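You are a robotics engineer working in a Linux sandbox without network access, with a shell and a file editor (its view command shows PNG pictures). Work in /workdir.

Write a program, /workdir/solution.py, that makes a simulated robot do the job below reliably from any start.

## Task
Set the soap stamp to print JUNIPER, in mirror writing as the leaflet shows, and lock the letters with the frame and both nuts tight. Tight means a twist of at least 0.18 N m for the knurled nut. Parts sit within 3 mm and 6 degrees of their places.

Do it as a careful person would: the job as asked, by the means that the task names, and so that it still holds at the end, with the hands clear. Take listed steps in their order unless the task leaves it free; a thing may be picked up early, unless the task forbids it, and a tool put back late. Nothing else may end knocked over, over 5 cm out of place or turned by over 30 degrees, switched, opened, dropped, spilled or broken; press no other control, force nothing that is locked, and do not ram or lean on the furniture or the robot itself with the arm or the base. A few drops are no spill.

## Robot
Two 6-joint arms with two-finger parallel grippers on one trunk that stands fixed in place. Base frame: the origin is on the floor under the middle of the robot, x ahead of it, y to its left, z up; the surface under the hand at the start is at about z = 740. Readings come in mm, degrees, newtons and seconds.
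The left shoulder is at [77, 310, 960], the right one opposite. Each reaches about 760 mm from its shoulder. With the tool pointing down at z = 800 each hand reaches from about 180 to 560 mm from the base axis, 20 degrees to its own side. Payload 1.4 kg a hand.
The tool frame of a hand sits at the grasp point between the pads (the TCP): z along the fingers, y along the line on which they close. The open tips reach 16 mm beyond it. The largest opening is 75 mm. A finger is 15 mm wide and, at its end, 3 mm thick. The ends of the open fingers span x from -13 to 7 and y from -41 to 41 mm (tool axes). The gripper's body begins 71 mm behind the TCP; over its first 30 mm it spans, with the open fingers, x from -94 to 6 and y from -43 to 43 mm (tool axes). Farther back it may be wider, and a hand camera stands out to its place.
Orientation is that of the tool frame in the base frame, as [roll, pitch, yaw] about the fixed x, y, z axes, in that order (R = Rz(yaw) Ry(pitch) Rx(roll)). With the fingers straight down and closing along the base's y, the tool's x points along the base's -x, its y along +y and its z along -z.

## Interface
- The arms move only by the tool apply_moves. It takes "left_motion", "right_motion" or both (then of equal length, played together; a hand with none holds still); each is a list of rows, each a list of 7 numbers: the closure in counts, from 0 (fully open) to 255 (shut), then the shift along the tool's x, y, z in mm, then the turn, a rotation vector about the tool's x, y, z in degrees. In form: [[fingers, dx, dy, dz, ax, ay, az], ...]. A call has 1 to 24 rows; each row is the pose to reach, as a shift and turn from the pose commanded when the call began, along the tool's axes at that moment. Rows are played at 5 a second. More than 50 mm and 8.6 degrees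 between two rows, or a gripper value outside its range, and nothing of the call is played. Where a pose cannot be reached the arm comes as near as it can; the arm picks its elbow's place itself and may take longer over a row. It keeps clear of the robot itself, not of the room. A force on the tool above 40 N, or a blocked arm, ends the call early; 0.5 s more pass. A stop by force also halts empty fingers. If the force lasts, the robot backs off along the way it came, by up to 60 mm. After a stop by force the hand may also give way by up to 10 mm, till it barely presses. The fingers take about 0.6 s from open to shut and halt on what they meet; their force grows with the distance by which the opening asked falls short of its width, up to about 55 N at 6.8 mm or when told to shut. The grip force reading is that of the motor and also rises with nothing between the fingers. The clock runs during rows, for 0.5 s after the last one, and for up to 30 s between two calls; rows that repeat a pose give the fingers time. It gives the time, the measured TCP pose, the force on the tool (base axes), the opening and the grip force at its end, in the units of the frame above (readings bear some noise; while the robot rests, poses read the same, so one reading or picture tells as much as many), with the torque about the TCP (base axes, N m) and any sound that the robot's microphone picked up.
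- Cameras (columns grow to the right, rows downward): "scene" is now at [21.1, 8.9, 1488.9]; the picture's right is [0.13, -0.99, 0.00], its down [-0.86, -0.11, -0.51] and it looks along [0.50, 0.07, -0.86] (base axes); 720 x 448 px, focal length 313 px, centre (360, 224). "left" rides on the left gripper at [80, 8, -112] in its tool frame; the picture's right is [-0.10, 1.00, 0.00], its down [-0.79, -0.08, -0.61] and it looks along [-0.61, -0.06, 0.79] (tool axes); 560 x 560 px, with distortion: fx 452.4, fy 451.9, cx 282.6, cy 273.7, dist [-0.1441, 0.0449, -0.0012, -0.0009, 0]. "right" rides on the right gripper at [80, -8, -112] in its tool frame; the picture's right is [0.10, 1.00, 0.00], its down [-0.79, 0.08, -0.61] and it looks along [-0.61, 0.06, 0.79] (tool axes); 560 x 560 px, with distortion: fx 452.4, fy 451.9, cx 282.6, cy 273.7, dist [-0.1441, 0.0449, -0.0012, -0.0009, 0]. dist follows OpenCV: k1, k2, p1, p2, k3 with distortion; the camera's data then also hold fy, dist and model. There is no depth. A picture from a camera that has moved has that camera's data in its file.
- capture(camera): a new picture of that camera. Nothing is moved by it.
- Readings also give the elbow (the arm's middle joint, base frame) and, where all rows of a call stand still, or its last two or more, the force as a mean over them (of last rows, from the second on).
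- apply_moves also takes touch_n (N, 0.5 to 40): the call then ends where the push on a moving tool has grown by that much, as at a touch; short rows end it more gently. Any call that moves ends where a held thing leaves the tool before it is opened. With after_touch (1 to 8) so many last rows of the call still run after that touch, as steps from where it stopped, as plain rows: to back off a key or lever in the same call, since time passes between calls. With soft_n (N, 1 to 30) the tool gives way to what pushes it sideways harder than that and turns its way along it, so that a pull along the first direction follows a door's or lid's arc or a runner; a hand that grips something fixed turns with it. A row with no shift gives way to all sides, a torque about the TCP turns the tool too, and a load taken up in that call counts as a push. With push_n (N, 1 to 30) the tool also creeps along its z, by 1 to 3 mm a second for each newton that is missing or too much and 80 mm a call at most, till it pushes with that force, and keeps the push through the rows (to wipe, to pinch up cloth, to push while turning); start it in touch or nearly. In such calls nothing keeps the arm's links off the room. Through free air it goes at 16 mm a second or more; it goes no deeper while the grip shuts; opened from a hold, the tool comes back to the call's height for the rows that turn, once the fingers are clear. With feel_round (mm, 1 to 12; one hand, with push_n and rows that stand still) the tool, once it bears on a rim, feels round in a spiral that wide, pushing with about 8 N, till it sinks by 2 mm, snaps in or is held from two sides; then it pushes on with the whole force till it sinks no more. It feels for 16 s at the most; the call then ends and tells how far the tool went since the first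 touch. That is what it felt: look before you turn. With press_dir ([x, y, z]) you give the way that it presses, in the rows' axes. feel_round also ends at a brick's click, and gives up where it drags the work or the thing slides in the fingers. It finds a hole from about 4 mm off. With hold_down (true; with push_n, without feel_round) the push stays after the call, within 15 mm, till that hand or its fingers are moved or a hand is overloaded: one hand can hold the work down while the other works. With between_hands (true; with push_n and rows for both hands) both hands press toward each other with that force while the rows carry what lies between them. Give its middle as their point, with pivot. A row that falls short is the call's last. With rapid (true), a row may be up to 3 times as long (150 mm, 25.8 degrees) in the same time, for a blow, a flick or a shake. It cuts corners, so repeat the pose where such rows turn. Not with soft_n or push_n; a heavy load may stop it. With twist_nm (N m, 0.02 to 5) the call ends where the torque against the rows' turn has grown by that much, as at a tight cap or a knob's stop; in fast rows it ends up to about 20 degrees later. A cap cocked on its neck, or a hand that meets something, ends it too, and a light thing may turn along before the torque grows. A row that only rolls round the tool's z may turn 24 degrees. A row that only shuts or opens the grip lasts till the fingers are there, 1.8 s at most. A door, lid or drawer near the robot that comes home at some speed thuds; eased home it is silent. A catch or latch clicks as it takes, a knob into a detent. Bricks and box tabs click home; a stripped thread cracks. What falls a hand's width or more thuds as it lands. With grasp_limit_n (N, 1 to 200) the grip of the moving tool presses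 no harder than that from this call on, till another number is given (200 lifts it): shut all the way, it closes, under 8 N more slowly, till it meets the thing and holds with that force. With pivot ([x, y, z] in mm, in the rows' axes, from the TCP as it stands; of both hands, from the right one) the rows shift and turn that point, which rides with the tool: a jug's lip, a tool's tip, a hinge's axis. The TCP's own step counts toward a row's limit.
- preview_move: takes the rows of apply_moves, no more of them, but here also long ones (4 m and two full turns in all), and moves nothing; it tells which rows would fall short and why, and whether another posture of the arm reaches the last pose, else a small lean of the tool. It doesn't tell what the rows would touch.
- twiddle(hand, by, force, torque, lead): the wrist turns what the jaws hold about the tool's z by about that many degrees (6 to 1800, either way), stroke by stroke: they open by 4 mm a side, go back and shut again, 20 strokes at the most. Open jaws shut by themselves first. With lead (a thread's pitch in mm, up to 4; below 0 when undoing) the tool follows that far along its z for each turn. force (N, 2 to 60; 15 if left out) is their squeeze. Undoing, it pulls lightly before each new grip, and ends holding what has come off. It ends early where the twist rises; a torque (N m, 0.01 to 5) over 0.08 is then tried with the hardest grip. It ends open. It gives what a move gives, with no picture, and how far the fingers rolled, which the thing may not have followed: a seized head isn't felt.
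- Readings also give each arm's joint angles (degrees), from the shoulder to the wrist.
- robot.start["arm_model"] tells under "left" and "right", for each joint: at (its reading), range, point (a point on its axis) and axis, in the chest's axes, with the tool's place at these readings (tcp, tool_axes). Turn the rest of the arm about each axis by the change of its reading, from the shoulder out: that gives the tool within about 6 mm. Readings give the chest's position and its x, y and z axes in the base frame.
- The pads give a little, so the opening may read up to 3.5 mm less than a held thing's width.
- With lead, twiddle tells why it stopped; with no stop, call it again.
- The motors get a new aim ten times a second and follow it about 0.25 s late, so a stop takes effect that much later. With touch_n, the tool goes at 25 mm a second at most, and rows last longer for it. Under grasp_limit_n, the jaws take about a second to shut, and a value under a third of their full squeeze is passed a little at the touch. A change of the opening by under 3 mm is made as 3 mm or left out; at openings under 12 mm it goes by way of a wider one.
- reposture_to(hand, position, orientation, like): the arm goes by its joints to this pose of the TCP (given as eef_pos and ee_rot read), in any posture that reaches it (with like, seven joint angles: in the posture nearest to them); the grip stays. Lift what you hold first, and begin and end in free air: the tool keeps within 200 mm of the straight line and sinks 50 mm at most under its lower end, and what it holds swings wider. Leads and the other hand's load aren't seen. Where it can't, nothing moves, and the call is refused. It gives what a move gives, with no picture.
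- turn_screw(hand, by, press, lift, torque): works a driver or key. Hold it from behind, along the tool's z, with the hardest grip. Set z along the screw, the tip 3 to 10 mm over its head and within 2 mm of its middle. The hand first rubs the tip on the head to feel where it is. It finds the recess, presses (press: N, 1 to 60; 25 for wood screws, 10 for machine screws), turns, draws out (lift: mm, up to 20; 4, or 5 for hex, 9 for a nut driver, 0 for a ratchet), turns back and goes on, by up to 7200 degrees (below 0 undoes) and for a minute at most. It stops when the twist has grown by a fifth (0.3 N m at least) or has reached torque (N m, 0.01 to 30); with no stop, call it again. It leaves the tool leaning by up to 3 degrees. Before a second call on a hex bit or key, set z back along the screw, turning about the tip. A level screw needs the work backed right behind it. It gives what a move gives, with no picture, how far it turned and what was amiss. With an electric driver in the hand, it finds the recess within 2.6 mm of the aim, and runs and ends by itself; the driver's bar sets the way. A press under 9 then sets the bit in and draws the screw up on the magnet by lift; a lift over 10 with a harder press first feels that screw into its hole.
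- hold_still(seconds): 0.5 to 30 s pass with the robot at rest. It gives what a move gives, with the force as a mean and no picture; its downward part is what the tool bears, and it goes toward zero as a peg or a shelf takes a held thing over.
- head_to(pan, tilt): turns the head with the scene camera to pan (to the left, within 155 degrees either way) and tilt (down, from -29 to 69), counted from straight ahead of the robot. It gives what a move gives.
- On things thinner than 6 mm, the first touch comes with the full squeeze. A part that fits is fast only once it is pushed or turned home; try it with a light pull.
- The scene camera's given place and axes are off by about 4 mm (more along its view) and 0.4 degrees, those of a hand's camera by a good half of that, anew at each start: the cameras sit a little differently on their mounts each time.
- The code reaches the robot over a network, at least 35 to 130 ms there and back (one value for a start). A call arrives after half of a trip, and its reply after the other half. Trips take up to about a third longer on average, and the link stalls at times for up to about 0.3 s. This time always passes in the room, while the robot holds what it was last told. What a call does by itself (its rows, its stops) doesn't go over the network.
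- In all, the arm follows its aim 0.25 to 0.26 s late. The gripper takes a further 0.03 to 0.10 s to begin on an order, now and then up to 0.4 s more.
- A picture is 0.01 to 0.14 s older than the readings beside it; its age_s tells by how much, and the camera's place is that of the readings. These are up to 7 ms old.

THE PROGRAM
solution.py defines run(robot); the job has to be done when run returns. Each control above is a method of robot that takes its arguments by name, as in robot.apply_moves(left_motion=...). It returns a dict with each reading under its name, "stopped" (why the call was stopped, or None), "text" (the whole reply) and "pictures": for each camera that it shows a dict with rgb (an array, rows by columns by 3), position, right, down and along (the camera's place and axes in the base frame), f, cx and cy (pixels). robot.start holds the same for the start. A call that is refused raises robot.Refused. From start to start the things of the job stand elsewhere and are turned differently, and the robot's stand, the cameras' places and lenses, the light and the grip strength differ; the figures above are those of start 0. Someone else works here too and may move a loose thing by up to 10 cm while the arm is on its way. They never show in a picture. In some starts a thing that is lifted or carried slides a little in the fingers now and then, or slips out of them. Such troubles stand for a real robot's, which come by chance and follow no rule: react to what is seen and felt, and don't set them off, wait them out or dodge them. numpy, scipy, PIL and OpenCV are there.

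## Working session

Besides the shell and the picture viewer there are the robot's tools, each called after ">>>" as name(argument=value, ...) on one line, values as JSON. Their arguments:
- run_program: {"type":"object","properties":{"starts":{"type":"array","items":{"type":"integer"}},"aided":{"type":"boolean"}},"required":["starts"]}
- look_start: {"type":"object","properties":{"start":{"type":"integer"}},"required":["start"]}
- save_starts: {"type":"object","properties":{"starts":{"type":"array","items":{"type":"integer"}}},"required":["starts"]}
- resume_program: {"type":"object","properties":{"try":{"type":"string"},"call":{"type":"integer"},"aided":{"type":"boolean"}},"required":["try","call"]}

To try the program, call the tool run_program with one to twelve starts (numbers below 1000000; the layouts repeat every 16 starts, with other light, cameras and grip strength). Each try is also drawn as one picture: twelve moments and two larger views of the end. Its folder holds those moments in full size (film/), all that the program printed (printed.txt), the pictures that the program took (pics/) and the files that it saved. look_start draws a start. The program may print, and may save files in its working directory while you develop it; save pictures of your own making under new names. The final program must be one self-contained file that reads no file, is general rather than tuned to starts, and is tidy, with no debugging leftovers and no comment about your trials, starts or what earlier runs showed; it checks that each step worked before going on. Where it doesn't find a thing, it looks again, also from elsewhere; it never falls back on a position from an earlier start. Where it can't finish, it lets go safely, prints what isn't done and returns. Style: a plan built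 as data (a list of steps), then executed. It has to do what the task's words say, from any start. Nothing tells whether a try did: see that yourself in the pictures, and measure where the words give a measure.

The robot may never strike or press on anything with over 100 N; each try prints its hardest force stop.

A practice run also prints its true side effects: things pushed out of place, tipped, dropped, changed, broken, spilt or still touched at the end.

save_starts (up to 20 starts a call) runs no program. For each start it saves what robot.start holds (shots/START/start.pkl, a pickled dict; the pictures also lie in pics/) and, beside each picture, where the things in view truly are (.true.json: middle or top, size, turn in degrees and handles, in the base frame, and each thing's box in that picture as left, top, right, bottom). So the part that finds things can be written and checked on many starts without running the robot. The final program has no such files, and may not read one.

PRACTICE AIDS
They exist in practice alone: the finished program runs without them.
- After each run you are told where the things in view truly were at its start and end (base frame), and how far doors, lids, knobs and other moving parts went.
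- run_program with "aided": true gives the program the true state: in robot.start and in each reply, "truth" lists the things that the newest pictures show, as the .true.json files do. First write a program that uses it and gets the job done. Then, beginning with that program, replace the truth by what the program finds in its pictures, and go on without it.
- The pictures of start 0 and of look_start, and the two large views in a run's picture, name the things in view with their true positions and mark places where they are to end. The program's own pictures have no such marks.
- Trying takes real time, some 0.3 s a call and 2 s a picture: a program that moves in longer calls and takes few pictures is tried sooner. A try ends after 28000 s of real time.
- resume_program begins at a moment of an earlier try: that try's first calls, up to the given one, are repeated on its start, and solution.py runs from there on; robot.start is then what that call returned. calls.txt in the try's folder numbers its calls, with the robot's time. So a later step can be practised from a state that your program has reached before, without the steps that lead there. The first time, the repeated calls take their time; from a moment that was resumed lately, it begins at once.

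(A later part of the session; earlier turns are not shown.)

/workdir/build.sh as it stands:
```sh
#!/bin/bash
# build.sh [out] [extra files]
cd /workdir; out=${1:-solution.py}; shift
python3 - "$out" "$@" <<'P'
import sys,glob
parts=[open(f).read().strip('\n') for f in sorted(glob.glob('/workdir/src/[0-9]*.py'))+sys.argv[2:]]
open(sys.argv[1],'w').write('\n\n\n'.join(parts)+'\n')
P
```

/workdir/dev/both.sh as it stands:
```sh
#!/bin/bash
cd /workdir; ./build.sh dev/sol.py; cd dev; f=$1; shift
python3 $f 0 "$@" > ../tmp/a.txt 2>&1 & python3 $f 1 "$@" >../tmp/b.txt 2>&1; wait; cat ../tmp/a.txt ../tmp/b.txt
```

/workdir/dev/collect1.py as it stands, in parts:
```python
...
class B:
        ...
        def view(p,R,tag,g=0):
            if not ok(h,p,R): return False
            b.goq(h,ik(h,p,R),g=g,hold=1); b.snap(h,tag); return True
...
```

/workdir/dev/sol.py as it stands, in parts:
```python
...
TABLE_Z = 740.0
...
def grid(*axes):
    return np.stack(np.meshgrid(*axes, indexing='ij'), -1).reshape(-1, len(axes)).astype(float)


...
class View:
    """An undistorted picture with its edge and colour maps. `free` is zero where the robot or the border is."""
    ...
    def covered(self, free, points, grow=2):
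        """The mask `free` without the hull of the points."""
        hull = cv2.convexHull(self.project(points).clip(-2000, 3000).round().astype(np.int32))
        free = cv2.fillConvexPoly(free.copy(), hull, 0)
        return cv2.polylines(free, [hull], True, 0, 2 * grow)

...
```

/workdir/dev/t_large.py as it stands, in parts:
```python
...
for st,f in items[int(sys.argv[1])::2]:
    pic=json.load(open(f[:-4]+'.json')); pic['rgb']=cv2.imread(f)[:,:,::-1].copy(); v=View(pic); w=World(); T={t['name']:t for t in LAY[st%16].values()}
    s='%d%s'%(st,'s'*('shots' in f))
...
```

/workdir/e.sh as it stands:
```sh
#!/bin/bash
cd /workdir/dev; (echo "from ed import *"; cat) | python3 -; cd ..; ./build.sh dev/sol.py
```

>>> save_starts(starts=[600,601,602,603,604,605,606,607,608,609,610,611,612,613,614,615,616,617,618,619])

```text
shots/600: start.pkl, pics/000_scene.true.json, pics/000_right.true.json, pics/000_left.true.json
shots/601: start.pkl, pics/000_scene.true.json, pics/000_right.true.json, pics/000_left.true.json
shots/602: start.pkl, pics/000_scene.true.json, pics/000_right.true.json, pics/000_left.true.json
shots/603: start.pkl, pics/000_scene.true.json, pics/000_right.true.json, pics/000_left.true.json
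shots/604: start.pkl, pics/000_scene.true.json, pics/000_right.true.json, pics/000_left.true.json
shots/605: start.pkl, pics/000_scene.true.json, pics/000_right.true.json, pics/000_left.true.json
shots/606: start.pkl, pics/000_scene.true.json, pics/000_right.true.json, pics/000_left.true.json
shots/607: start.pkl, pics/000_scene.true.json, pics/000_right.true.json, pics/000_left.true.json
shots/608: start.pkl, pics/000_scene.true.json, pics/000_right.true.json, pics/000_left.true.json
shots/609: start.pkl, pics/000_scene.true.json, pics/000_right.true.json, pics/000_left.true.json
shots/610: start.pkl, pics/000_scene.true.json, pics/000_right.true.json, pics/000_left.true.json
shots/611: start.pkl, pics/000_scene.true.json, pics/000_right.true.json, pics/000_left.true.json
shots/612: start.pkl, pics/000_scene.true.json, pics/000_right.true.json, pics/000_left.true.json
shots/613: start.pkl, pics/000_scene.true.json, pics/000_right.true.json, pics/000_left.true.json
shots/614: start.pkl, pics/000_scene.true.json, pics/000_right.true.json, pics/000_left.true.json
shots/615: start.pkl, pics/000_scene.true.json, pics/000_right.true.json, pics/000_left.true.json
shots/616: start.pkl, pics/000_scene.true.json, pics/000_right.true.json, pics/000_left.true.json
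shots/617: start.pkl, pics/000_scene.true.json, pics/000_right.true.json, pics/000_left.true.json
shots/618: start.pkl, pics/000_scene.true.json, pics/000_right.true.json, pics/000_left.true.json
shots/619: start.pkl, pics/000_scene.true.json, pics/000_right.true.json, pics/000_left.true.json
```

```bash
cd /workdir && cp -r src src_ctx8 && ./e.sh <<'E'
rep('''    """An undistorted picture with its edge and colour maps. `free` is zero where the robot or the border is."""

    def __init__(self, picture):''','''    """An undistorted picture with its edge and colour maps. `free` is zero where the robot or the border is.

    The colours are balanced over the whole picture, or over the part of it that the points `subject` span.
    """

    def __init__(self, picture, subject=None):''')
rep('''        some = rgb[:440:3, ::3].reshape(-1, 3)
''','''        some = (rgb[:440:3, ::3] if subject is None else rgb[self.covered(self.free, subject) < self.free]).reshape(-1, 3)
''')
rep('''View(self.robot.capture(camera='scene')['pictures']['scene'])''','''View(self.robot.capture(camera='scene')['pictures']['scene'], WITHIN_REACH)''')
rep('''WORK_AREA = grid(''','''WITHIN_REACH = grid([370, 710], [-400, 400], [TABLE_Z])
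WORK_AREA = grid(''')
rep('''        patch = view.colours[colour] * view.free - view.colours['brass'] > .4
''','''        strong = view.colours['wood'] if colour == 'red' else 1
        patch = view.colours[colour] * strong * view.free - view.colours['brass'] > .4
''')
E
sed -i 's/v=View(pic); w=World(); T=/v=View(pic,WITHIN_REACH); w=World(); T=/' dev/t_large.py; time dev/both.sh t_large.py | cut -c1-1500
```

```text
1003s type board WRONG [(False, array([355., -64.]), '694 0.52 0.81'), (False, array([355., -28.]), '705 0.54 0.78'), (False, array([132., 333.]), '348 0.40 0.38'), (False, array([133., 408.]), '248 0.37 0.32')]
0:0.71/761/0 2:0.69/753/0 4:0.59/636/176 6:0.69/729/0 8:0.68/736/0 10:0.83/908/0 12:0.70/754/0 14:0.70/773/0 25:0.66/714/0 43:0.69/743/0 75:0.67/734/0 165:0.76/816/0 400:0.71/778/0 402:0.72/764/0 405:0.81/874/0 407:0.65/717/0 411:0.66/721/0 413:0.65/682/135 419:0.64/677/0 424:0.77/844/0 426:0.76/813/100 429:0.70/738/114 441:0.63/646/0 1s:0.64/697/0 12s:0.67/734/0 14s:0.67/739/0 16s:0.68/752/0 2s:0.55/608/0 3s:0.73/785/0 41s:0.68/729/0 5012s:0.49/412/0 600s:0.67/723/0 602s:0.83/912/0 604s:0.68/754/0 606s:0.59/542/0 608s:0.44/363/0 610s:0.47/484/0 612s:0.64/706/0 614s:0.53/579/0 616s:0.60/658/0 618s:0.63/678/0 7s:0.76/833/0 9s:0.65/694/0
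15s type board WRONG [(False, array([672., 442.]), '220 0.29 0.45'), (False, array([668., 444.]), '194 0.30 0.45'), (False, array([355., 718.]), '496 0.39 0.60'), (False, array([355., 718.]), '496 0.39 0.60'), (False, array([ 413., -104.]), '198 0.21 0.70'), (False, array([ 413., -104.]), '187 0.20 0.70'), (False, array([174., -47.]), '450 0.41 0.34'), (False, array([174., -47.]), '450 0.41 0.34')]
5s type holder NONE []
613s type holder NONE []
1:0.64/695/0 3:0.74/793/0 5:0.82/889/0 7:0.73/801/0 9:0.67/710/0 11:0.67/706/0 13:0.67/718/0 15:0.59/635/0 27:0.63/692/0 59:0.72/787/0 163:0.60/643/0 171:0.65/699/0 401:0.59/635/0 403:0.60/642/0 406:0.65/688/0 409:0.67/693/0 412:0.66/726/0 415:0.68/739/0 420:0.68/737/0 425:0.73/782/0 428:0.73/803/0 430:0.74/812/0 0s:0.72/769/0 10s:0.78/855/0 11s:0.65/691/0 13s:0.70/746/0 17s:0.60/632/139 25s:0.67/723/0 4s:0.44/424/156 6s:0.62/668/0 601s:0.66/678/157 603s:0.68/744/0 605s:0.65/705/0 607s:0.72/780/0 609s:0.64/699/0 611s:0.69/752/0 615s:0.63/674/0 617s:0.63/647/0 619s:0.66/725/0 8s:0.62/678/70
real	0m31.359s
user	0m56.150s
sys	0m0.911s
```

```bash
cd /workdir && cat src/70_planning.py
```

```text
# ---------------------------------------------------------------------------------------------------- planning

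def blindness(tools):
    """What it costs that the hand camera sees the work from low down."""
    return 6 * np.maximum(0, .75 - tools[..., 2, :3] @ unit(origin(CAMERA_MOUNT['left']) * (1, 0, 1) - PINCH)) ** 2


class Grasps:
    """The ways to hold a part: each pinch point and closing direction (rows) at each tilt of the tool (columns).

    A part that is set down askew by up to `slack` degrees about the closing direction falls into place.
    """

    STEP = 7.5

    def __init__(self, shape, families):
        rows = [(point, facing @ turn('z', flip), width, slack) for points, facing, width, slack in families
                for point in points for flip in (0, 180)]
        tilts = turn('y', np.arange(0, 360, self.STEP)) @ DOWN @ shift(*-PINCH)
        self.tools = np.array([shift(*point) @ facing @ tilts for point, facing, _, _ in rows])
        self.widths, self.slack = np.array([row[2:] for row in rows]).T
        pad = grid(np.arange(-28.5, 6, 1.5), [0], np.arange(-9, 16, 1.5))
        pad = pad[pad[:, 0] > np.interp(pad[:, 2], [FINGER[1][0], FINGER[0][0]], [FINGER[1][1], FINGER[0][1]])]
        self.costs = np.zeros(self.tools.shape[:2])
        for row, (tools, width) in enumerate(zip(self.tools, self.widths)):
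            area = (shape.distance(act(tools, pad + (0, width / 2 - .5, 0))) < 0).sum(1) * 1.5 ** 2
            fouls = shape.distance(act(tools, pad + (0, width / 2 + 2.7, 0))).min(1) < 2.6
            self.costs[row] = np.where(fouls | (area < 24), np.inf, (50 / (area + 1)) ** 2)


GRASPS = {LETTER: Grasps(LETTER, [(grid([-7.5, -5.5, -3.5, 0, 3.5, 5.5, 7.5], [0], [14.5, 17]), np.eye(4), 18, 15),
                                  (grid([-7.5, -3.5, 3.5, 7.5], [0], [20]), np.eye(4), 18, 15),
                                  (grid([0], [-5, 0, 5], [9, 16]), turn('z', 90), 12, 23)]),
          NUT: Grasps(NUT, [(grid([0], [0], [9.5, 12, 15, 18]), np.eye(4), 2 * NUT_RADIUS, 15),
                            (grid([0], [0], [NUT_HEIGHT / 2]), turn('x', 90), NUT_HEIGHT, 15)]),
          FRAME: Grasps(FRAME, [(grid([-20, 0, 20], [0], [6, 8]), np.eye(4), 36, 0)])}
ASKEW = np.concatenate([turn(axis, [-14, -7, 7, 14]) for axis in 'xyz'])
FINGER_ROOM, MOVE_COST, ASKEW_COST = 12, 4, 1.5


@dataclass
class Move:
    """One pick: the tool's pose in the part's frame, and the part's next pose unless it goes straight to its place."""
    side: str
    grasp: np.ndarray
    width: float
    stopover: np.ndarray = None


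def twins(shape, T):
    """The poses that serve as well as T."""
    return T @ turn('z', np.arange(0, 360, {LETTER: 360, FRAME: 180, NUT: 15}[shape]))


class Planner:
    """Chooses grasps, places to regrasp, points of view and ways through the air.

    A grasp that has failed is fined, along with those like it, so that it is not tried for ever.
    """

    def __init__(self, world):
        self.world, self.calibration = world, world.calibration
        self.fines, self.chosen = {}, None

    def blame_last_grasp(self):
        if self.chosen:
            (shape, arm, row, column), self.chosen = self.chosen, None
            axes = GRASPS[shape].tools[..., :3, :3]
            fines = self.fines.setdefault(shape, np.zeros((2,) + axes.shape[:2]))
            fines[arm] += .7 * np.exp(-6 * ((axes - axes[row, column]) ** 2).sum((2, 3)))

    def free_spots(self, thing):
        """The roomiest spot on each third of the board."""
        spots = []
        for third in np.split(np.linspace(-165, 165, 33), 3):
            places = act(self.world.board, grid(third, np.linspace(-36, 36, 7), [BOARD_TOP]))
            gaps = [other.shape.distance(act(inv(other.pose), places + (0, 0, 8))) for other in self.world.things
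                    if other is not thing]
            gaps.append(FRAME.distance(act(shift(0, -31, -BOARD_TOP) @ inv(self.world.board), places)) + 5)
            spots.append(places[np.argmax(np.minimum(np.min(gaps, 0), 55) - .03 * norm(places - places.mean(0), axis=1))])
        return np.array(spots)

    def stopovers(self, thing):
        """Groups of like poses in which the part can be set down to take it anew."""
        shape, headings = thing.shape, turn('z', np.arange(0, 360, 30))
        lying = headings @ turn('y', 90)
        if shape is LETTER:
            ways = np.r_[headings, lying, lying @ turn('z', 180), pairs(headings, turn('x', [-101, 101]))]
            groups = ways[tilt_of(ways) < (95 if 30 < tilt_of(thing.pose) < 95 else tilt_of(thing.pose) + 10), None]
        else:
            groups = [headings] + [T @ turn('z', [0, 180]) for T in lying]
        return [np.array([shift(*spot - (*act(T, shape.middle)[:2], act(T, shape.corners())[:, 2].min())) @ T
                          for T in group]) for spot in self.free_spots(thing) for group in groups]

    def posture_costs(self, shape, poses):
        """The cost of each grasp (last two axes) with each arm at each pose of the part, obstacles aside."""
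        grasps = GRASPS[shape]
        steepness = -np.einsum('nk,rck->nrc', poses[:, 2, :3], grasps.tools[..., :3, 2])
        n, row, column = np.nonzero((steepness > .62) & np.isfinite(grasps.costs))
        tools = poses[n] @ grasps.tools[row, column]
        costs = np.full((len(poses), 2) + grasps.costs.shape, np.inf, np.float32)
        for k, side in enumerate(SIDES):
            costs[n, k, row, column] = (self.calibration.strain(side, tools) + grasps.costs[row, column]
                                        + 1 - steepness[n, row, column] + 4 * tools[:, 2, 1] ** 2 + blindness(tools))
        costs += self.fines.get(shape, 0)
        return costs

    def crowding(self, thing, tools, width, least=1.2):
        """What it costs that the hand comes near other things at these poses."""
        points, batches = hand_points(width, width + FINGER_ROOM), np.array_split(tools, 1 + tools.size // 3200)
        gaps = np.concatenate([self.world.clearance(act(batch, points), thing) for batch in batches])
        return np.where(gaps > least, 7 / np.maximum(gaps, 1) ** 2, np.inf)

    def grasp_costs(self, thing, poses):
        grasps, costs = GRASPS[thing.shape], self.posture_costs(thing.shape, poses)
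        for width in set(grasps.widths):
            n, row, column = np.nonzero(np.isfinite(costs).any(1) & (grasps.widths == width)[:, None])
            costs[n, :, row, column] += self.crowding(thing, poses[n] @ grasps.tools[row, column], width)[:, None]
        return costs

    def first_move(self, thing, goals=None):
        """The first move of the cheapest chain of picks that brings the part to one of the goal poses, if it has any.

        Where there is little room, the part is gripped askew; the pads square it up. Gives None if there is no way.
        """
        grasps, starts = GRASPS[thing.shape], twins(thing.shape, thing.pose)
        first = self.grasp_costs(thing, starts)
        if first.min() > 2 * ASKEW_COST and thing.shape is not FRAME:
            askew = pairs(about(thing.centre, ASKEW), starts[:12:2])
            starts, first = np.r_[starts, askew], np.r_[first, self.grasp_costs(thing, askew) + ASKEW_COST]
        last = np.zeros(first.shape[1:]) if goals is None else self.grasp_costs(thing, goals).min(0)
        if thing.shape is LETTER and goals is not None:
            last += 4 * blindness(goals[0] @ grasps.tools)
            last[:, grasps.widths < 18] = np.inf

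        def move(onward):
            n, arm, row, column = np.unravel_index(np.argmin(first + onward), first.shape)
            thing.pose = nearest(twins(thing.shape, thing.pose), starts[n])
            grasp, self.chosen = inv(thing.pose) @ starts[n] @ grasps.tools[row, column], (thing.shape, arm, row, column)
            return Move(list(SIDES)[arm], grasp, grasps.widths[row]), (arm, row, column)

        direct = (first + last).min()
        if np.isinf(first.min() + last.min()) or (thing.shape is FRAME and np.isinf(direct)):
            return None
        if thing.shape is FRAME or direct <= first.min() + last.min() + MOVE_COST:
            return move(last)[0]

        groups = self.stopovers(thing)
        poses, bounds = np.concatenate(groups), np.cumsum([0] + [len(group) for group in groups])
        costs = self.posture_costs(thing.shape, poses)
        checked = np.zeros((len(poses), len(grasps.widths)), bool)
        slips = range(-3, 4)
        fines = [np.where(abs(k) * Grasps.STEP <= grasps.slack, (k * Grasps.STEP / grasps.slack) ** 2, np.inf)[:, None]
                 for k in slips]
        while True:
            held = np.minimum.reduceat(costs, bounds[:-1])
            onward, totals = [last], []
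            for _ in range(3):
                totals.append(held + (held + onward[-1]).min((1, 2, 3), keepdims=True) + MOVE_COST)
                best = totals[-1].min(0)
                onward.append(np.min([last] + [np.roll(best, -k, -1) + fine for k, fine in zip(slips, fines)], 0))
            if np.isinf((first + onward[-1]).min()):
                return None
            result, (arm, row, column) = move(onward[-1])
            used = []
            while onward.pop()[arm, row, column] < last[arm, row, column]:
                columns = (column + np.array(slips)) % grasps.costs.shape[1]
                options = totals.pop()[:, arm, row, columns] + [fine[row, 0] for fine in fines]
                group, slip = np.unravel_index(options.argmin(), options.shape)
                members = costs[bounds[group]:bounds[group + 1]]
                n = bounds[group] + members[:, arm, row, columns[slip]].argmin()
                if not used:
                    result.stopover = poses[n]
                used.append((n, row))
                n, arm, row, column = np.unravel_index((members + onward[-1]).argmin(), members.shape)
                used.append((bounds[group] + n, row))
            if all(checked[use] for use in used):
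                return result
            for n, row in used:
                if not checked[n, row]:
                    columns = np.isfinite(costs[n, :, row]).any(0)
                    fine = self.crowding(thing, poses[n] @ grasps.tools[row, columns], grasps.widths[row])
                    costs[n, :, row][:, columns] += fine
                    checked[n, row] = True

    def placing_costs(self, arm, poses):
        """What it costs to bring the held thing to each of these poses, as it now sits in the fingers."""
        tools = poses @ inv(arm.held)
        costs = self.calibration.strain(arm.side, tools)
        usable = np.isfinite(costs)
        costs[usable] += self.crowding(arm.load, tools[usable], round(arm.width), .2)
        return costs

    def resting_pose(self, arm, wanted):
        """The pose most like the wanted one in which the held thing can be let go."""
        shape = arm.load.shape
        rests = np.concatenate(self.stopovers(arm.load))
        drops, tilts = grid([0, 4, 10], np.arange(-90, 91, 5)).T
        poses = rests[:, None] @ inv(arm.held) @ about(act(arm.held, shape.middle), turn('y', tilts)) @ arm.held
        poses = shift(z=TABLE_Z + BOARD_TOP + drops - act(poses, shape.corners())[..., 2].min(2)) @ poses
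        costs = (2 * drops + (tilts / 12) ** 2 + 10 * norm((poses - wanted)[..., :3, :3], axis=(2, 3))
                 + norm(origin(poses - wanted), axis=2) / 50).ravel()
        poses = poses.reshape(-1, 4, 4)
        for some in np.array_split(np.argsort(costs), 80):
            totals = costs[some] + self.placing_costs(arm, poses[some])
            if np.isfinite(totals.min()):
                return poses[some[totals.argmin()]]
        raise Setback('there is no place to set it down')

    def in_the_way(self, holder):
        """The things on the table that the holder would run into on its way to this pose."""
        return [thing for thing in self.world.things if act(inv(self.world.board), thing.centre)[1] > BOARD_HALF[1] - 10
                and (abs(act(inv(holder), thing.centre)[:2]) < HOLDER_HALF + 21).all()]

    def nearer_holder(self):
        """The holder's pose, as little as can be toward the robot, in which the whole row is within easy reach."""
        world, grasps, options = self.world, GRASPS[LETTER], []
        beside_row = ((act(grasps.tools, (6, 0, 16))[..., 0] < 4) & (grasps.tools[..., 0, 0] > .5)
                      & (grasps.widths == 18)[:, None])
        for way, yaw in grid(np.linspace(0, 42, 7), [0, -3, 3, -6, 6, -10, 10, -15, 15, -20, 20]):
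            if abs(yaw) <= way / 2:
                T = shift(-way) @ world.holder @ turn('z', yaw)
                costs = self.posture_costs(LETTER, T @ shift([-37, 37], 0, POCKET_FLOOR))[..., beside_row]
                nudge = max(0, BOARD_HALF[1] + 2 - act(inv(world.board) @ T, HOLDER.corners())[:, 1].min())
                trouble = .6 + way / 60 + abs(yaw) / 40 + nudge / 10 + .5 * len(self.in_the_way(T)) if way else 0
                options.append((min(20, costs.min((1, 2)).max()) + trouble, T))
        return min(options, key=lambda option: option[0])[1]

    def costs_around(self, point, width, thing=None):
        """Tool poses that pinch something round at this point, by tilt and clockwise heading, and their cost by arm."""
        tools = (shift(*point) @ turn('z', np.arange(360, -360, -Grasps.STEP))
                 @ turn('y', np.arange(-6, 7) * Grasps.STEP)[:, None] @ DOWN @ shift(*-PINCH))
        costs = self.crowding(thing, tools, width, 2) + 1 + tools[..., 2, 2]
        return tools, {side: costs + self.calibration.strain(side, tools) for side in SIDES}

    def stud_grasp(self, point):
        """An arm and the tool's pose to take a stud at this point."""
        tools, costs = self.costs_around(point, 12)
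        side = min(SIDES, key=lambda side: costs[side].min())
        if np.isinf(costs[side].min()):
            raise Setback('the holder is out of reach')
        return side, tools.reshape(-1, 4, 4)[costs[side].argmin()]

    def stroke(self, nut):
        """An arm, and the tool's poses relative to the nut's foot, for a long and easy clockwise turn of a nut."""
        seat = np.r_[origin(nut.pose)[:2], TABLE_Z + FRAME_TOP]
        tools, costs = self.costs_around(seat + (0, 0, 16.5), 2 * NUT_RADIUS, nut)
        options = []
        for side, count in itertools.product(SIDES, (7, 13, 19, 25)):
            gains = sliding_window_view(4 - costs[side] - (180 - tilt_of(tools)) / 30, count, 1).sum(2)
            tilt, first = np.unravel_index(gains.argmax(), gains.shape)
            options.append((gains.max(), side, shift(*-seat) @ tools[tilt, first:first + count]))
        gain, side, grasps = max(options, key=lambda option: option[0])
        if np.isinf(gain):
            raise Setback('the nut is out of reach')
        return side, grasps

    def way(self, arm, goal):
        """Joint angles of a low but clear way to the goal angles, if need be by way of a posture high up."""
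        with contextlib.suppress(Setback):
            return self.direct_way(arm, arm.q, goal)
        high = np.r_[(arm.q[0] + goal[0]) / 2, PARKED[1:5], (arm.q[5] + goal[5]) / 2]
        return self.direct_way(arm, arm.q, high) + self.direct_way(arm, high, goal)

    def direct_way(self, arm, start, goal):
        points, load = hand_points(round(arm.width)), arm.load
        if load:
            points = np.vstack([points, act(arm.held, load.shape.edges[:, :3])])
        ends = [self.calibration.arm_pose(arm.side, q) for q in (start, goal)]
        for level in TABLE_Z + np.array([65, 80, 100, 130, 170, 220]):
            raised = [shift(z=max(0, level - T[2, 3])) @ T for T in ends]
            a, b = (arm.angles(T) for T in raised)
            count = 3 + int(max(norm(origin(raised[0] - raised[1])) / 10, abs(a - b).max() / 2.3))
            swung = np.array([tool_pose(arm.side, q) for q in np.linspace(a, b, count)])
            detour = np.linspace(origin(swung[0]), origin(swung[-1]), count) - origin(swung)
            low, high = np.min([JOINT_LOW + 5, a, b], 0) - .5, np.max([JOINT_HIGH - 5, a, b], 0) + .5
            for straightened in [(1, 1, 1), (0, 0, 1), (0, 0, 0)]:
                path = joint_angles(arm.side, pose(place=detour * straightened) @ swung)
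                if ((path > low) & (path < high)).all():
                    tools = np.array([self.calibration.arm_pose(arm.side, q) for q in path])
                    gaps = self.world.clearance(act(tools, points), load)
                    if gaps.min() > (9 if level < TABLE_Z + 100 else min(9, gaps[0] - 1, gaps[-1] - 1)):
                        return (arm.line([ends[0], raised[0]], 12) + list(path[::-3][::-1])
                                + arm.line([raised[1], ends[1]], 10))
        raise Setback('there is no clear way')

    def viewpoints(self, side, targets, distance):
        """Reachable tool poses from which the hand camera sees one of the targets above its fingers."""
        attitudes = pairs(pairs(turn('z', np.arange(0, 360, 22.5)), turn('x', [-20, 0, 20])),
                          turn('y', [-25, -10, 5, 20, 35]) @ DOWN)
        spot = origin(CAMERA_MOUNT[side]) + distance * unit(np.array([-.38, 0, 1]))
        tools = pairs(pose(place=targets), attitudes) @ shift(*-spot)
        q = self.calibration.rough_angles(side, tools)
        keep = (self.calibration.strain(side, tools) < 1.5) & (q[:, 2] > JOINT_LOW[2] + 10)
        keep[keep] = self.world.clearance(act(tools[keep], hand_points(FULL_WIDTH)[::5]), enough=22) > 20
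        return tools[keep], q[keep]
```

```bash
cd /workdir && sed -n 1,270p src/80_job.py
```

```text
# ---------------------------------------------------------------------------------------------------- handling

PROBES = turn('z', np.arange(9) * 137.5)[:, :3, 0] * np.c_[[0, 0, 0, .8, .9, 1, 1.2, 1.4, 1.6]]


def above(tool, height):
    """The tool's pose when it is drawn up by that much within the plane of its pads."""
    return shift(*height * unit((0, 0, 1) - tool[:3, 1] * tool[2, 1])) @ tool


class Handler(Lookout):
    """Picks things up, turns them over and sets them down."""

    def hover(self, arm, grasp, width, height=25):
        """Brings the opened fingers over a grasp and looks."""
        self.go(arm, arm.angles(above(grasp, height + 20)))
        arm.set_fingers(width + FINGER_ROOM)
        arm.glide(above(grasp, height), 5)
        return self.look(arm)

    def pick(self, thing, move):
        """Gives the arm with the thing lifted, or None if the thing was not where it had been seen."""
        arm, planned = self.arms[move.side], thing.pose
        height = max(22, TABLE_Z + 42 - act(planned @ move.grasp, PINCH)[2])
        self.world.notice(self.hover(arm, planned @ move.grasp, move.width, height))
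        grasp = thing.pose @ move.grasp
        if (not thing.missed and alike(thing.shape, thing.pose, planned, 12, 12)
                and np.isfinite(self.planner.crowding(thing, grasp[None], move.width, .2)[0])):
            arm.follow(arm.line([arm.tool, above(grasp, height - 5), grasp], 2.5))
            arm.set_fingers(0)
            if move.width - 4 < arm.width < move.width + 1.5:
                arm.load, arm.held, thing.base = thing, clamped(thing.shape, inv(arm.tool) @ thing.pose), BOARD
                arm.glide(shift(z=height + 5) @ arm.tool, 6)
                return arm
            self.release(arm, max(move.width, arm.width))
            self.world.forget(thing)
        self.planner.blame_last_grasp()
        self.examine(thing)
        thing.missed = False
        return None

    def release(self, arm, width, height=25):
        arm.set_fingers(width + FINGER_ROOM)
        arm.load = None
        arm.glide(above(arm.tool, height), 5)

    def look_at_load(self, arm):
        """Finds how the held thing now sits in the fingers; False if it cannot be made out."""
        if arm.width < 6:
            raise Setback('the part has slipped out of the fingers')
        match = sight_in_hand(self.look(arm), arm.load.shape, arm.tool, arm.held)
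        if match.edges > .4:
            arm.held = inv(arm.tool) @ match.pose
            arm.update_load()
        return match.edges > .4

    def bring_to(self, arm, goal):
        self.go(arm, arm.angles(goal @ inv(arm.held)))
        return self.look_at_load(arm)

    def set_down(self, arm, wanted):
        thing, lift = arm.load, shift(z=35)
        if thing.shape is FRAME:
            rests = twins(FRAME, self.world.board @ RAILS)
            rest = rests[self.planner.placing_costs(arm, rests).argmin()]
            self.bring_to(arm, lift @ rest)
        else:
            self.bring_to(arm, lift @ self.planner.resting_pose(arm, wanted))
            self.world.notice(self.view, thing)
            rest = self.planner.resting_pose(arm, wanted)
            if not alike(thing.shape, lift @ rest, thing.pose, 15, 25):
                self.bring_to(arm, lift @ rest)
        arm.follow(arm.line([arm.tool] + [shift(z=z) @ rest @ inv(arm.held) for z in (30, -.7)], 3))
        self.release(arm, arm.width)
        thing.pose, thing.score, thing.missed = squared(thing.shape, rest, (0, 0, 1)), 0, True
        self.world.notice(self.look(arm))

    def put_aside(self, thing):
        move = self.planner.first_move(thing)
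        arm = self.pick(thing, move) if move else self.examine(thing)
        if arm:
            self.set_down(arm, thing.pose)

    def line_up(self, arm, goals, offset):
        """Brings the held thing near one of the goals; gives its index if the thing can be taken on to there."""
        goals = self.world.holder @ goals
        costs = (np.minimum(20, self.planner.placing_costs(arm, goals))
                 + self.planner.placing_costs(arm, shift(*offset) @ goals) / 2)
        choice, before = costs.argmin(), self.world.holder
        if np.isfinite(costs[choice]) and self.bring_to(arm, shift(*offset) @ goals[choice]):
            expect_holder(self.view)
            if np.isfinite(self.planner.placing_costs(arm, self.world.holder @ inv(before) @ goals[[choice]])[0]):
                return choice
        return None

    def deliver(self, find, goals, offset, insert):
        """Takes the thing that `find` gives, regrasping as needed, to one of the goal poses in the holder's frame.

        The thing is looked at `offset` from the goal. From there `insert`, given the arm and the goal's index, either
        puts it in place or lifts it clear again, and tells which. Gives the arm, which still holds the thing.
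        """
        for _ in range(12):
            thing = find()
            move = self.planner.first_move(thing, self.world.holder @ goals)
            arm = self.pick(thing, move) if move else self.examine(thing)
            if arm and move.stopover is not None:
                self.set_down(arm, move.stopover)
            elif arm:
                for _ in range(5):
                    choice = self.line_up(arm, goals, offset)
                    if choice is None:
                        break
                    if insert(arm, choice):
                        return arm
                self.planner.blame_last_grasp()
                self.set_down(arm, thing.pose)
        raise Setback('the part does not get to its place')

    @staticmethod
    def dip(arm, goal, top, depth):
        """Lowers the held thing from `top` above a pose toward `depth` below it; True once it has passed that pose.

        Where it lands on a rim, it is lifted and lowered again, aimed off by what it missed, and then round about.
        """
        aside = np.zeros(3)
        for probe in PROBES:
            arm.follow(arm.line([arm.tool] + [shift(*aside + probe + (0, 0, z)) @ goal @ inv(arm.held)
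                                              for z in (top, -depth)], 1.5))
            miss = origin(arm.load.pose - goal)
            if miss[2] < 0:
                return True
            aside = np.clip(aside - .6 * (miss - probe) * (1, 1, 0), -3, 3)
        return False

    def let_go(self):
        """Leaves both hands empty and over the work. What has slipped out is forgotten, and so will be sought."""
        for arm in self.arms.values():
            if arm.closure == 255:
                arm.read(self.robot.hold_still(seconds=1))
                if arm.load and arm.width < 6:
                    self.world.forget(arm.load)
                    arm.load = None
                if arm.load:
                    arm.glide(shift(z=max(0, TABLE_Z + 65 - arm.load.centre[2])) @ arm.tool, 3)
                    self.set_down(arm, arm.load.pose)
                    continue
                arm.set_fingers(arm.width + FINGER_ROOM)
            arm.load = None
            if arm.tool[2, 3] < TABLE_Z + 80:
                arm.glide(shift(z=TABLE_Z + 85 - arm.tool[2, 3]) @ arm.tool, 5)

    def recover(self):
        """After a setback: empties the hands, then looks at the whole table and closely at where it happened."""
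        self.planner.blame_last_grasp()
        spot = min((act(arm.tool, PINCH) for arm in self.arms.values()), key=lambda point: point[2])
        self.let_go()
        self.overview()
        if self.shots and self.world.in_work_area(spot):
            points = grid(spot[0] + np.arange(-40, 41, 20), spot[1] + np.arange(-40, 41, 20), [TABLE_Z + 15])
            for distance in (300, 230):
                self.world.notice(self.look_at(points, np.ones(len(points)), distance))

    def withdraw(self):
        self.let_go()
        for arm in self.arms.values():
            self.park(arm)


def expect_holder(view):
    if all(match.edges < .35 for shape, match in view.landmarks.items() if shape is not BOARD):
        raise Setback('the holder is not where it was')


# --------------------------------------------------------------------------------------------------------- job

LETTER_WIDTH, ENTRY_ROLL = 12.0, 9.0
SPIN_GRIP, TIGHTENING_STEP = 8, 2.5
TIGHT = .46  # the reading of the twist includes the wrist's friction, hence the margin over 0.18 N m


def letter_pose(index, gap=0.0, lean=1, inset=POCKET_HALF[1] - 12, height=0.0, roll=0.0):
    """A letter's pose in the holder's frame: `gap` from the row so far, and leaning toward one long wall of the pocket.

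    The low edge of its foot is `inset` from that wall and `height` over the floor.
    """
    return (shift(POCKET_HALF[0] - (index + .5) * LETTER_WIDTH - gap, lean * (inset - POCKET_HALF[1]),
                  POCKET_FLOOR + height) @ turn('x', lean * roll) @ shift(y=lean * 12))


class Job(Handler):
    """The steps of the job. Each one checks its result, and may be called again after a setback."""

    def __init__(self, robot):
        super().__init__(robot)
        self.row, self.nuts, self.holder_goal = [], {}, None

    def on_holder(self, thing):
        return inv(self.world.holder) @ thing.pose

    def along_holder(self, *vector):
        return self.world.holder[:3, :3] @ vector

    def look_at_holder(self):
        """Looks from across the row and a little aslant, so that heights show."""
        def aslant(cameras):
            toward = unit(act(inv(self.world.holder), cameras) - (0, 0, STUD_TOP))
            return np.exp(-(toward[:, 0] ** 2 + (abs(toward[:, 1]) - .45) ** 2) / .06)

        points = act(self.world.holder, grid(np.linspace(-60, 60, 9), [0], [STUD_TOP]))
        return self.look_at(points, np.ones(len(points)), 215, liking=aslant)

    def bring_holder_near(self):
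        """Draws the holder nearer by its studs, one at a time, if the pocket is out of easy reach."""
        studs = grid([-STUD_X, STUD_X], [0], [32])
        if self.holder_goal is None:
            self.holder_goal = self.planner.nearer_holder()
        for moves in range(16):
            here = act(self.world.holder, studs)
            ways = (here - act(self.holder_goal, studs))[:, 0]
            if ways.max() < 3:
                if moves:
                    self.survey()
                return
            in_the_way = self.planner.in_the_way(self.holder_goal)
            if in_the_way:
                self.put_aside(in_the_way[0])
            else:
                self.pull_stud(here[ways.argmax()], min(ways.max(), np.ptp(ways) + 16, 32))
        raise Setback('the holder does not come nearer')

    def pull_stud(self, point, way):
        side, grasp = self.planner.stud_grasp(point)
        arm, grasp = self.arms[side], inv(self.world.holder) @ grasp
        expect_holder(self.hover(arm, self.world.holder @ grasp, 12))
        arm.glide(self.world.holder @ grasp)
        arm.set_fingers(0)
        arm.shove(shift(-way) @ arm.tool, np.arange(3, 19, 1.5))
        arm.press()
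        self.release(arm, 12)
        self.overview()

    def set_letters(self, count):
        """Makes the first so many letters of the word stand in the pocket, with nothing else on the holder."""
        for _ in range(3 * len(WORD)):
            strays = [thing for thing in self.world.things if thing.base is BOARD
                      and (abs(act(self.on_holder(thing), thing.shape.middle)[:2]) < HOLDER_HALF).all()]
            if strays:
                self.put_aside(min(strays, key=lambda thing: origin(self.on_holder(thing)) @ (1, 0, -5)))
                self.world.notice(self.look_at_holder())
            elif len(self.row) < count:
                self.add_letter(len(self.row))
            else:
                return
        raise Setback('the letters do not stay in the pocket')

    def gap_before(self, index, letter):
        return (letter_pose(index) - self.on_holder(letter))[0, 3]

    def add_letter(self, index):
        char = WORD[index]
        ways = list(itertools.product((1, -1), turn('z', [0, 180] if char in REVERSIBLE else [0])))
        goals = np.array([letter_pose(index, .3, lean, .5, 0, ENTRY_ROLL / 2) @ facing for lean, facing in ways])
        slack = self.gap_before(index - 1, self.row[-1]) if self.row else 0
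        arm = self.deliver(lambda: self.identified(char), shift(-slack) @ goals, (-26, 0, 36),
                           lambda arm, choice: self.slip_in(arm, index, slack, *ways[choice]))
        letter = arm.load
        self.release(arm, arm.width)
        letter.base, letter.pose = HOLDER, self.world.holder @ letter_pose(index, self.gap_before(index, letter))
        self.row.append(letter)
        self.look(arm)
```

```bash
cd /workdir && sed -n '271,$p' src/80_job.py
```

```text
        self.proofread(max(0, index - 1))

    def slip_in(self, arm, index, slack, lean, facing):
        """Dips one edge of the foot into the pocket, stands the letter up along that wall and closes up the row.

        `slack` is the sum of the gaps in the row so far. The last letter has to close them before it goes in.
        """
        def at(gap, inset, height, roll):
            return self.world.holder @ letter_pose(index, gap, lean, inset, height, roll) @ facing @ inv(arm.held)

        def seated():
            return act(self.on_holder(letter), grid([0], [-12, 12], [0]))[:, 2].max() < POCKET_FLOOR + 3.5

        def close_up(weight, *stance):
            for force in (1, 2, 3.5, 5):
                before = self.gap_before(index, letter)
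                arm.glide(at(-1, *stance), 1.5, self.along_holder(force, 0, -weight))
                arm.press((0, 0, -weight), rows=2)
                after = self.gap_before(index, letter)
                if after < .8 or after < 2 and before - after < .3:
                    break

        letter, last = arm.load, index == len(WORD) - 1
        mark, clear = glyph_offset(self.view, letter.pose, WORD[index])
        roll = 1 if self.calibration.strain(arm.side, at(0, .3, 0, 1)) < 2.5 else ENTRY_ROLL / 2
        arm.follow(arm.line([arm.tool] + [at(slack + 5, 3, z, ENTRY_ROLL) for z in (30, 9)], 3))
        self.look(arm)
        if last and slack > .7:
            close_up(0, 3, 8, ENTRY_ROLL)
        gap = 1.2 if last else slack + 4.5
        if self.dip(arm, at(gap, 3, 3, ENTRY_ROLL) @ arm.held, 5, 4.5):
            arm.press(self.along_holder(0, -2 * lean, -1.5))
            arm.glide(at(gap, .3, 0, roll), 2, self.along_holder(0, -lean, -2.5))
            arm.press((0, 0, -1.2), rows=2)
        if seated():
            if not last:
                close_up(1.2, .6, .3, roll)
            arm.press((0, 0, -2.2), rows=2)
            slid = norm(glyph_offset(self.look(arm), letter.pose, WORD[index])[0] - mark)
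            if seated() and not (clear and slid > 1.3):
                return True
        arm.glide(shift(*self.along_holder(-3, 0, 30)) @ arm.tool, 3)
        return False

    def proofread(self, first=0):
        """Reads the row in the latest view, or in further ones. From a letter that is amiss on, it counts as loose."""
        def reads(index):
            (x, y), clear = glyph_offset(self.view, self.world.holder @ letter_pose(index, 3), WORD[index])
            if clear and x < 5 and abs(y) < 1.8:
                self.row[index].pose = self.world.holder @ letter_pose(index, max(0, 3 - x))
                return True
            return False

        unread = range(first, len(self.row))
        for looks_left in (3, 2, 1, 0):
            unread = [index for index in unread if not reads(index)]
            if not unread:
                return
            if looks_left:
                self.look_at_holder()
        expect_holder(self.view)
        for letter in self.row[unread[0]:]:
            letter.base, letter.score = BOARD, 0
        del self.row[unread[0]:]
        raise Setback(f'letter {WORD[unread[0]]} is not in its place')

    def put_on_frame(self):
        seats = twins(FRAME, shift(.4, 0, FRAME_SEAT))

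        def lower(arm, choice):
            arm.carry(self.world.holder @ shift(z=28) @ seats[choice])
            self.look_at_load(arm)
            seat = self.world.holder @ seats[choice]
            if self.dip(arm, shift(z=18) @ seat, 8, 4) and self.dip(arm, shift(z=11) @ seat, 7, 4):
                arm.carry(shift(z=-2) @ seat, 1.5)
                self.look_at_load(arm)
                if alike(FRAME, arm.load.pose, self.world.holder @ seats[choice], 3.5, 4):
                    return True
            arm.carry(shift(z=32) @ seat, 2)
            return False

        self.set_letters(len(WORD))
        self.look_at_holder()
        self.proofread()
        arm = self.deliver(lambda: self.search(lambda: self.world.all(FRAME), 'the frame')[0], shift(z=2) @ seats,
                           (0, 0, 42), lower)
        frame = arm.load
        self.release(arm, arm.width, 35)
        view = self.look(arm)
        seat = self.world.holder @ seats[0]
        match = sight_frame(view, view.free, seat)
        if not (convincing(FRAME, match) and alike(FRAME, match.pose, seat, 3, 3)):
            raise Setback('the frame does not lie on the holder')
        frame.base, frame.pose = HOLDER, seat
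        self.look(arm)

    def start_nut(self, end):
        """Puts a nut over the stud at one end, down to where the thread begins."""
        goals = twins(NUT, shift(end * STUD_X, 0, THREAD_START))

        def lower(arm, choice):
            arm.carry(self.world.holder @ shift(z=22) @ goals[choice])
            self.look_at_load(arm)
            if self.dip(arm, self.world.holder @ shift(z=3.5) @ goals[choice], 7.5, 5.5):
                arm.press((0, 0, -4))
                self.look_at_load(arm)
                if alike(NUT, self.on_holder(arm.load), goals[choice], 4, 12):
                    arm.press()
                    return True
            arm.glide(shift(z=18) @ arm.tool)
            return False

        arm = self.deliver(lambda: self.search(lambda: self.world.loose(NUT), 'a nut')[0], goals, (0, 0, 32), lower)
        nut = arm.load
        self.release(arm, arm.width)
        nut.base, nut.pose = HOLDER, self.world.holder @ goals[0]
        self.look(arm)
        if not abs(self.nut_offset(nut)) < 3:
            self.world.forget(nut)
            raise Setback('the nut is not on its stud')
        self.nuts[end] = nut

    def nut_offset(self, nut):
        """How much higher on its stud a nut is seen than it is thought to be; if that is much, by several views."""
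        offsets = []
        while True:
            match = max((refine(self.view, self.view.free, NUT, shift(z=z) @ nut.pose, [.3, .3, 1.5, .5, .5, 1])
                         for z in np.arange(-2, 7, 2)), key=lambda m: m.score)
            offsets.append((match.pose - nut.pose)[2, 3] if convincing(NUT, match) else np.inf)
            if abs(offsets[-1]) < 1.5 or len(offsets) == 3:
                return min(offsets, key=abs)
            self.look_at_holder()

    def over_nut(self, nut):
        """Brings open fingers round a nut. Gives the arm, its angles by how far the nut is turned, and how far it can be."""
        side, grasps = self.planner.stroke(nut)
        arm = self.arms[side]

        def turned(degrees):
            return arm.angles(shift(*origin(nut.pose)) @ turn('z', -degrees) @ grasps[0])

        expect_holder(self.hover(arm, shift(*origin(nut.pose)) @ grasps[0], 2 * NUT_RADIUS))
        arm.glide(shift(*origin(nut.pose)) @ grasps[0])
        return arm, turned, (len(grasps) - 1) * Grasps.STEP

    @staticmethod
    def grip_nut(arm, grip):
        arm.set_fingers(0, grip)
        if abs(arm.width - 2 * NUT_RADIUS) > 4:
            raise Setback('the fingers missed the nut')

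    def run_down(self, end):
        """Spins a nut till it all but touches the frame, which would tip if one nut were home long before the other."""
        nut = self.nuts[end]
        arm, turned, span = self.over_nut(nut)
        while (left := (self.on_holder(nut)[2, 3] - FRAME_TOP - .08) / THREAD_PITCH * 360) > 5:
            arc = np.linspace(0, min(left, span), 2 + int(min(left, span) / 8))
            self.grip_nut(arm, SPIN_GRIP)
            nut.pose = shift(z=-arc[-1] / 360 * THREAD_PITCH) @ nut.pose
            arm.follow([turned(angle) for angle in arc[1:]], (0, 0, -1.5))
            arm.press(rows=1)
            arm.set_fingers(2 * NUT_RADIUS + FINGER_ROOM)
            if left > span + 5:
                arm.follow([turned(angle) for angle in arc[-2::-1]])
        self.release(arm, 2 * NUT_RADIUS)
        self.expect_unturned(arm, 1)
        self.expect_down(nut)

    def expect_down(self, nut):
        offset = self.nut_offset(nut)
        if offset > 1.5:
            nut.pose = shift(z=offset - 1 if np.isfinite(offset) else 0) @ nut.pose
            raise Setback('the nut is not down on the frame')

    def tighten(self, end, twist_nm):
        """Turns a nut on, a little at a time, till it keeps resisting with that twist."""
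        arm, turned, span = self.over_nut(self.nuts[end])
        self.expect_unturned(arm, 1)
        for _ in range(int(540 / span)):
            self.grip_nut(arm, FULL_GRIP)
            twists, strained = [0, 0], 0
            for angle in np.arange(TIGHTENING_STEP, span, TIGHTENING_STEP):
                arm.follow([turned(angle)], (0, 0, -1.5))
                twists.append(arm.moment[2])
                if np.mean(twists[-3:]) >= twist_nm or min(twists[-2:]) > 1.3 * TIGHT:
                    arm.press()
                    self.release(arm, 2 * NUT_RADIUS)
                    self.expect_unturned(arm, 2)
                    return
                strained += twists[-1] > .65 * TIGHT
                if strained == 7:
                    self.expect_unturned(arm, 6)
                    strained = 0
            arm.press()
            arm.set_fingers(2 * NUT_RADIUS + FINGER_ROOM)
            arm.follow([turned(angle) for angle in np.arange(span, -1, -Grasps.STEP)])
        raise Setback('the nut does not get tight')

    def expect_unturned(self, arm, degrees):
        """Looks at the holder, which may have turned along by about so many degrees."""
        self.calibration.loosen(HOLDER, degrees, degrees)
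        expect_holder(self.look(arm))
        if not alike(HOLDER, self.world.holder, self.holder_goal, 120, 15):
            raise Setback('the holder turns along with the nut')

    def inspect(self):
        """A last look at the word, the frame and the nuts."""
        self.look_at_holder()
        for nut in self.nuts.values():
            self.expect_down(nut)
        self.proofread()


# -------------------------------------------------------------------------------------------------------- plan

ATTEMPTS = 6
PLAN = [('look over the table', Job.survey),
        ('have the holder within reach', Job.bring_holder_near),
        *[(f'set letter {char}', Job.set_letters, count) for count, char in enumerate(WORD, 1)],
        ('put the frame over the letters', Job.put_on_frame),
        ('start the first nut', Job.start_nut, -1),
        ('run the first nut down', Job.run_down, -1),
        ('start the second nut', Job.start_nut, 1),
        ('run the second nut down', Job.run_down, 1),
        ('make the second nut snug', Job.tighten, 1, TIGHT / 2),
        ('tighten the first nut', Job.tighten, -1, TIGHT),
        ('tighten the second nut', Job.tighten, 1, TIGHT),
        ('try the first nut once more', Job.tighten, -1, TIGHT),
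        ('inspect the stamp', Job.inspect)]


def carry_out(job, title, action, *arguments):
    """Does one step of the plan, with a fresh look after each setback; tells whether it is done."""
    for attempt in range(ATTEMPTS):
        try:
            if attempt:
                job.recover()
            action(job, *arguments)
        except (Setback, job.robot.Refused) as setback:
            print(f'{title}: {setback}')
        else:
            job.planner.fines.clear()
            return True
    return False


def run(robot):
    job = Job(robot)
    undone = list(itertools.dropwhile(lambda step: carry_out(job, *step), PLAN))
    if not carry_out(job, 'take the hands away', Job.withdraw):
        undone.append(('take the hands away',))
    print('Not done: ' + '; '.join(step[0] for step in undone) if undone else f'The stamp is set to {WORD} and locked.')
```

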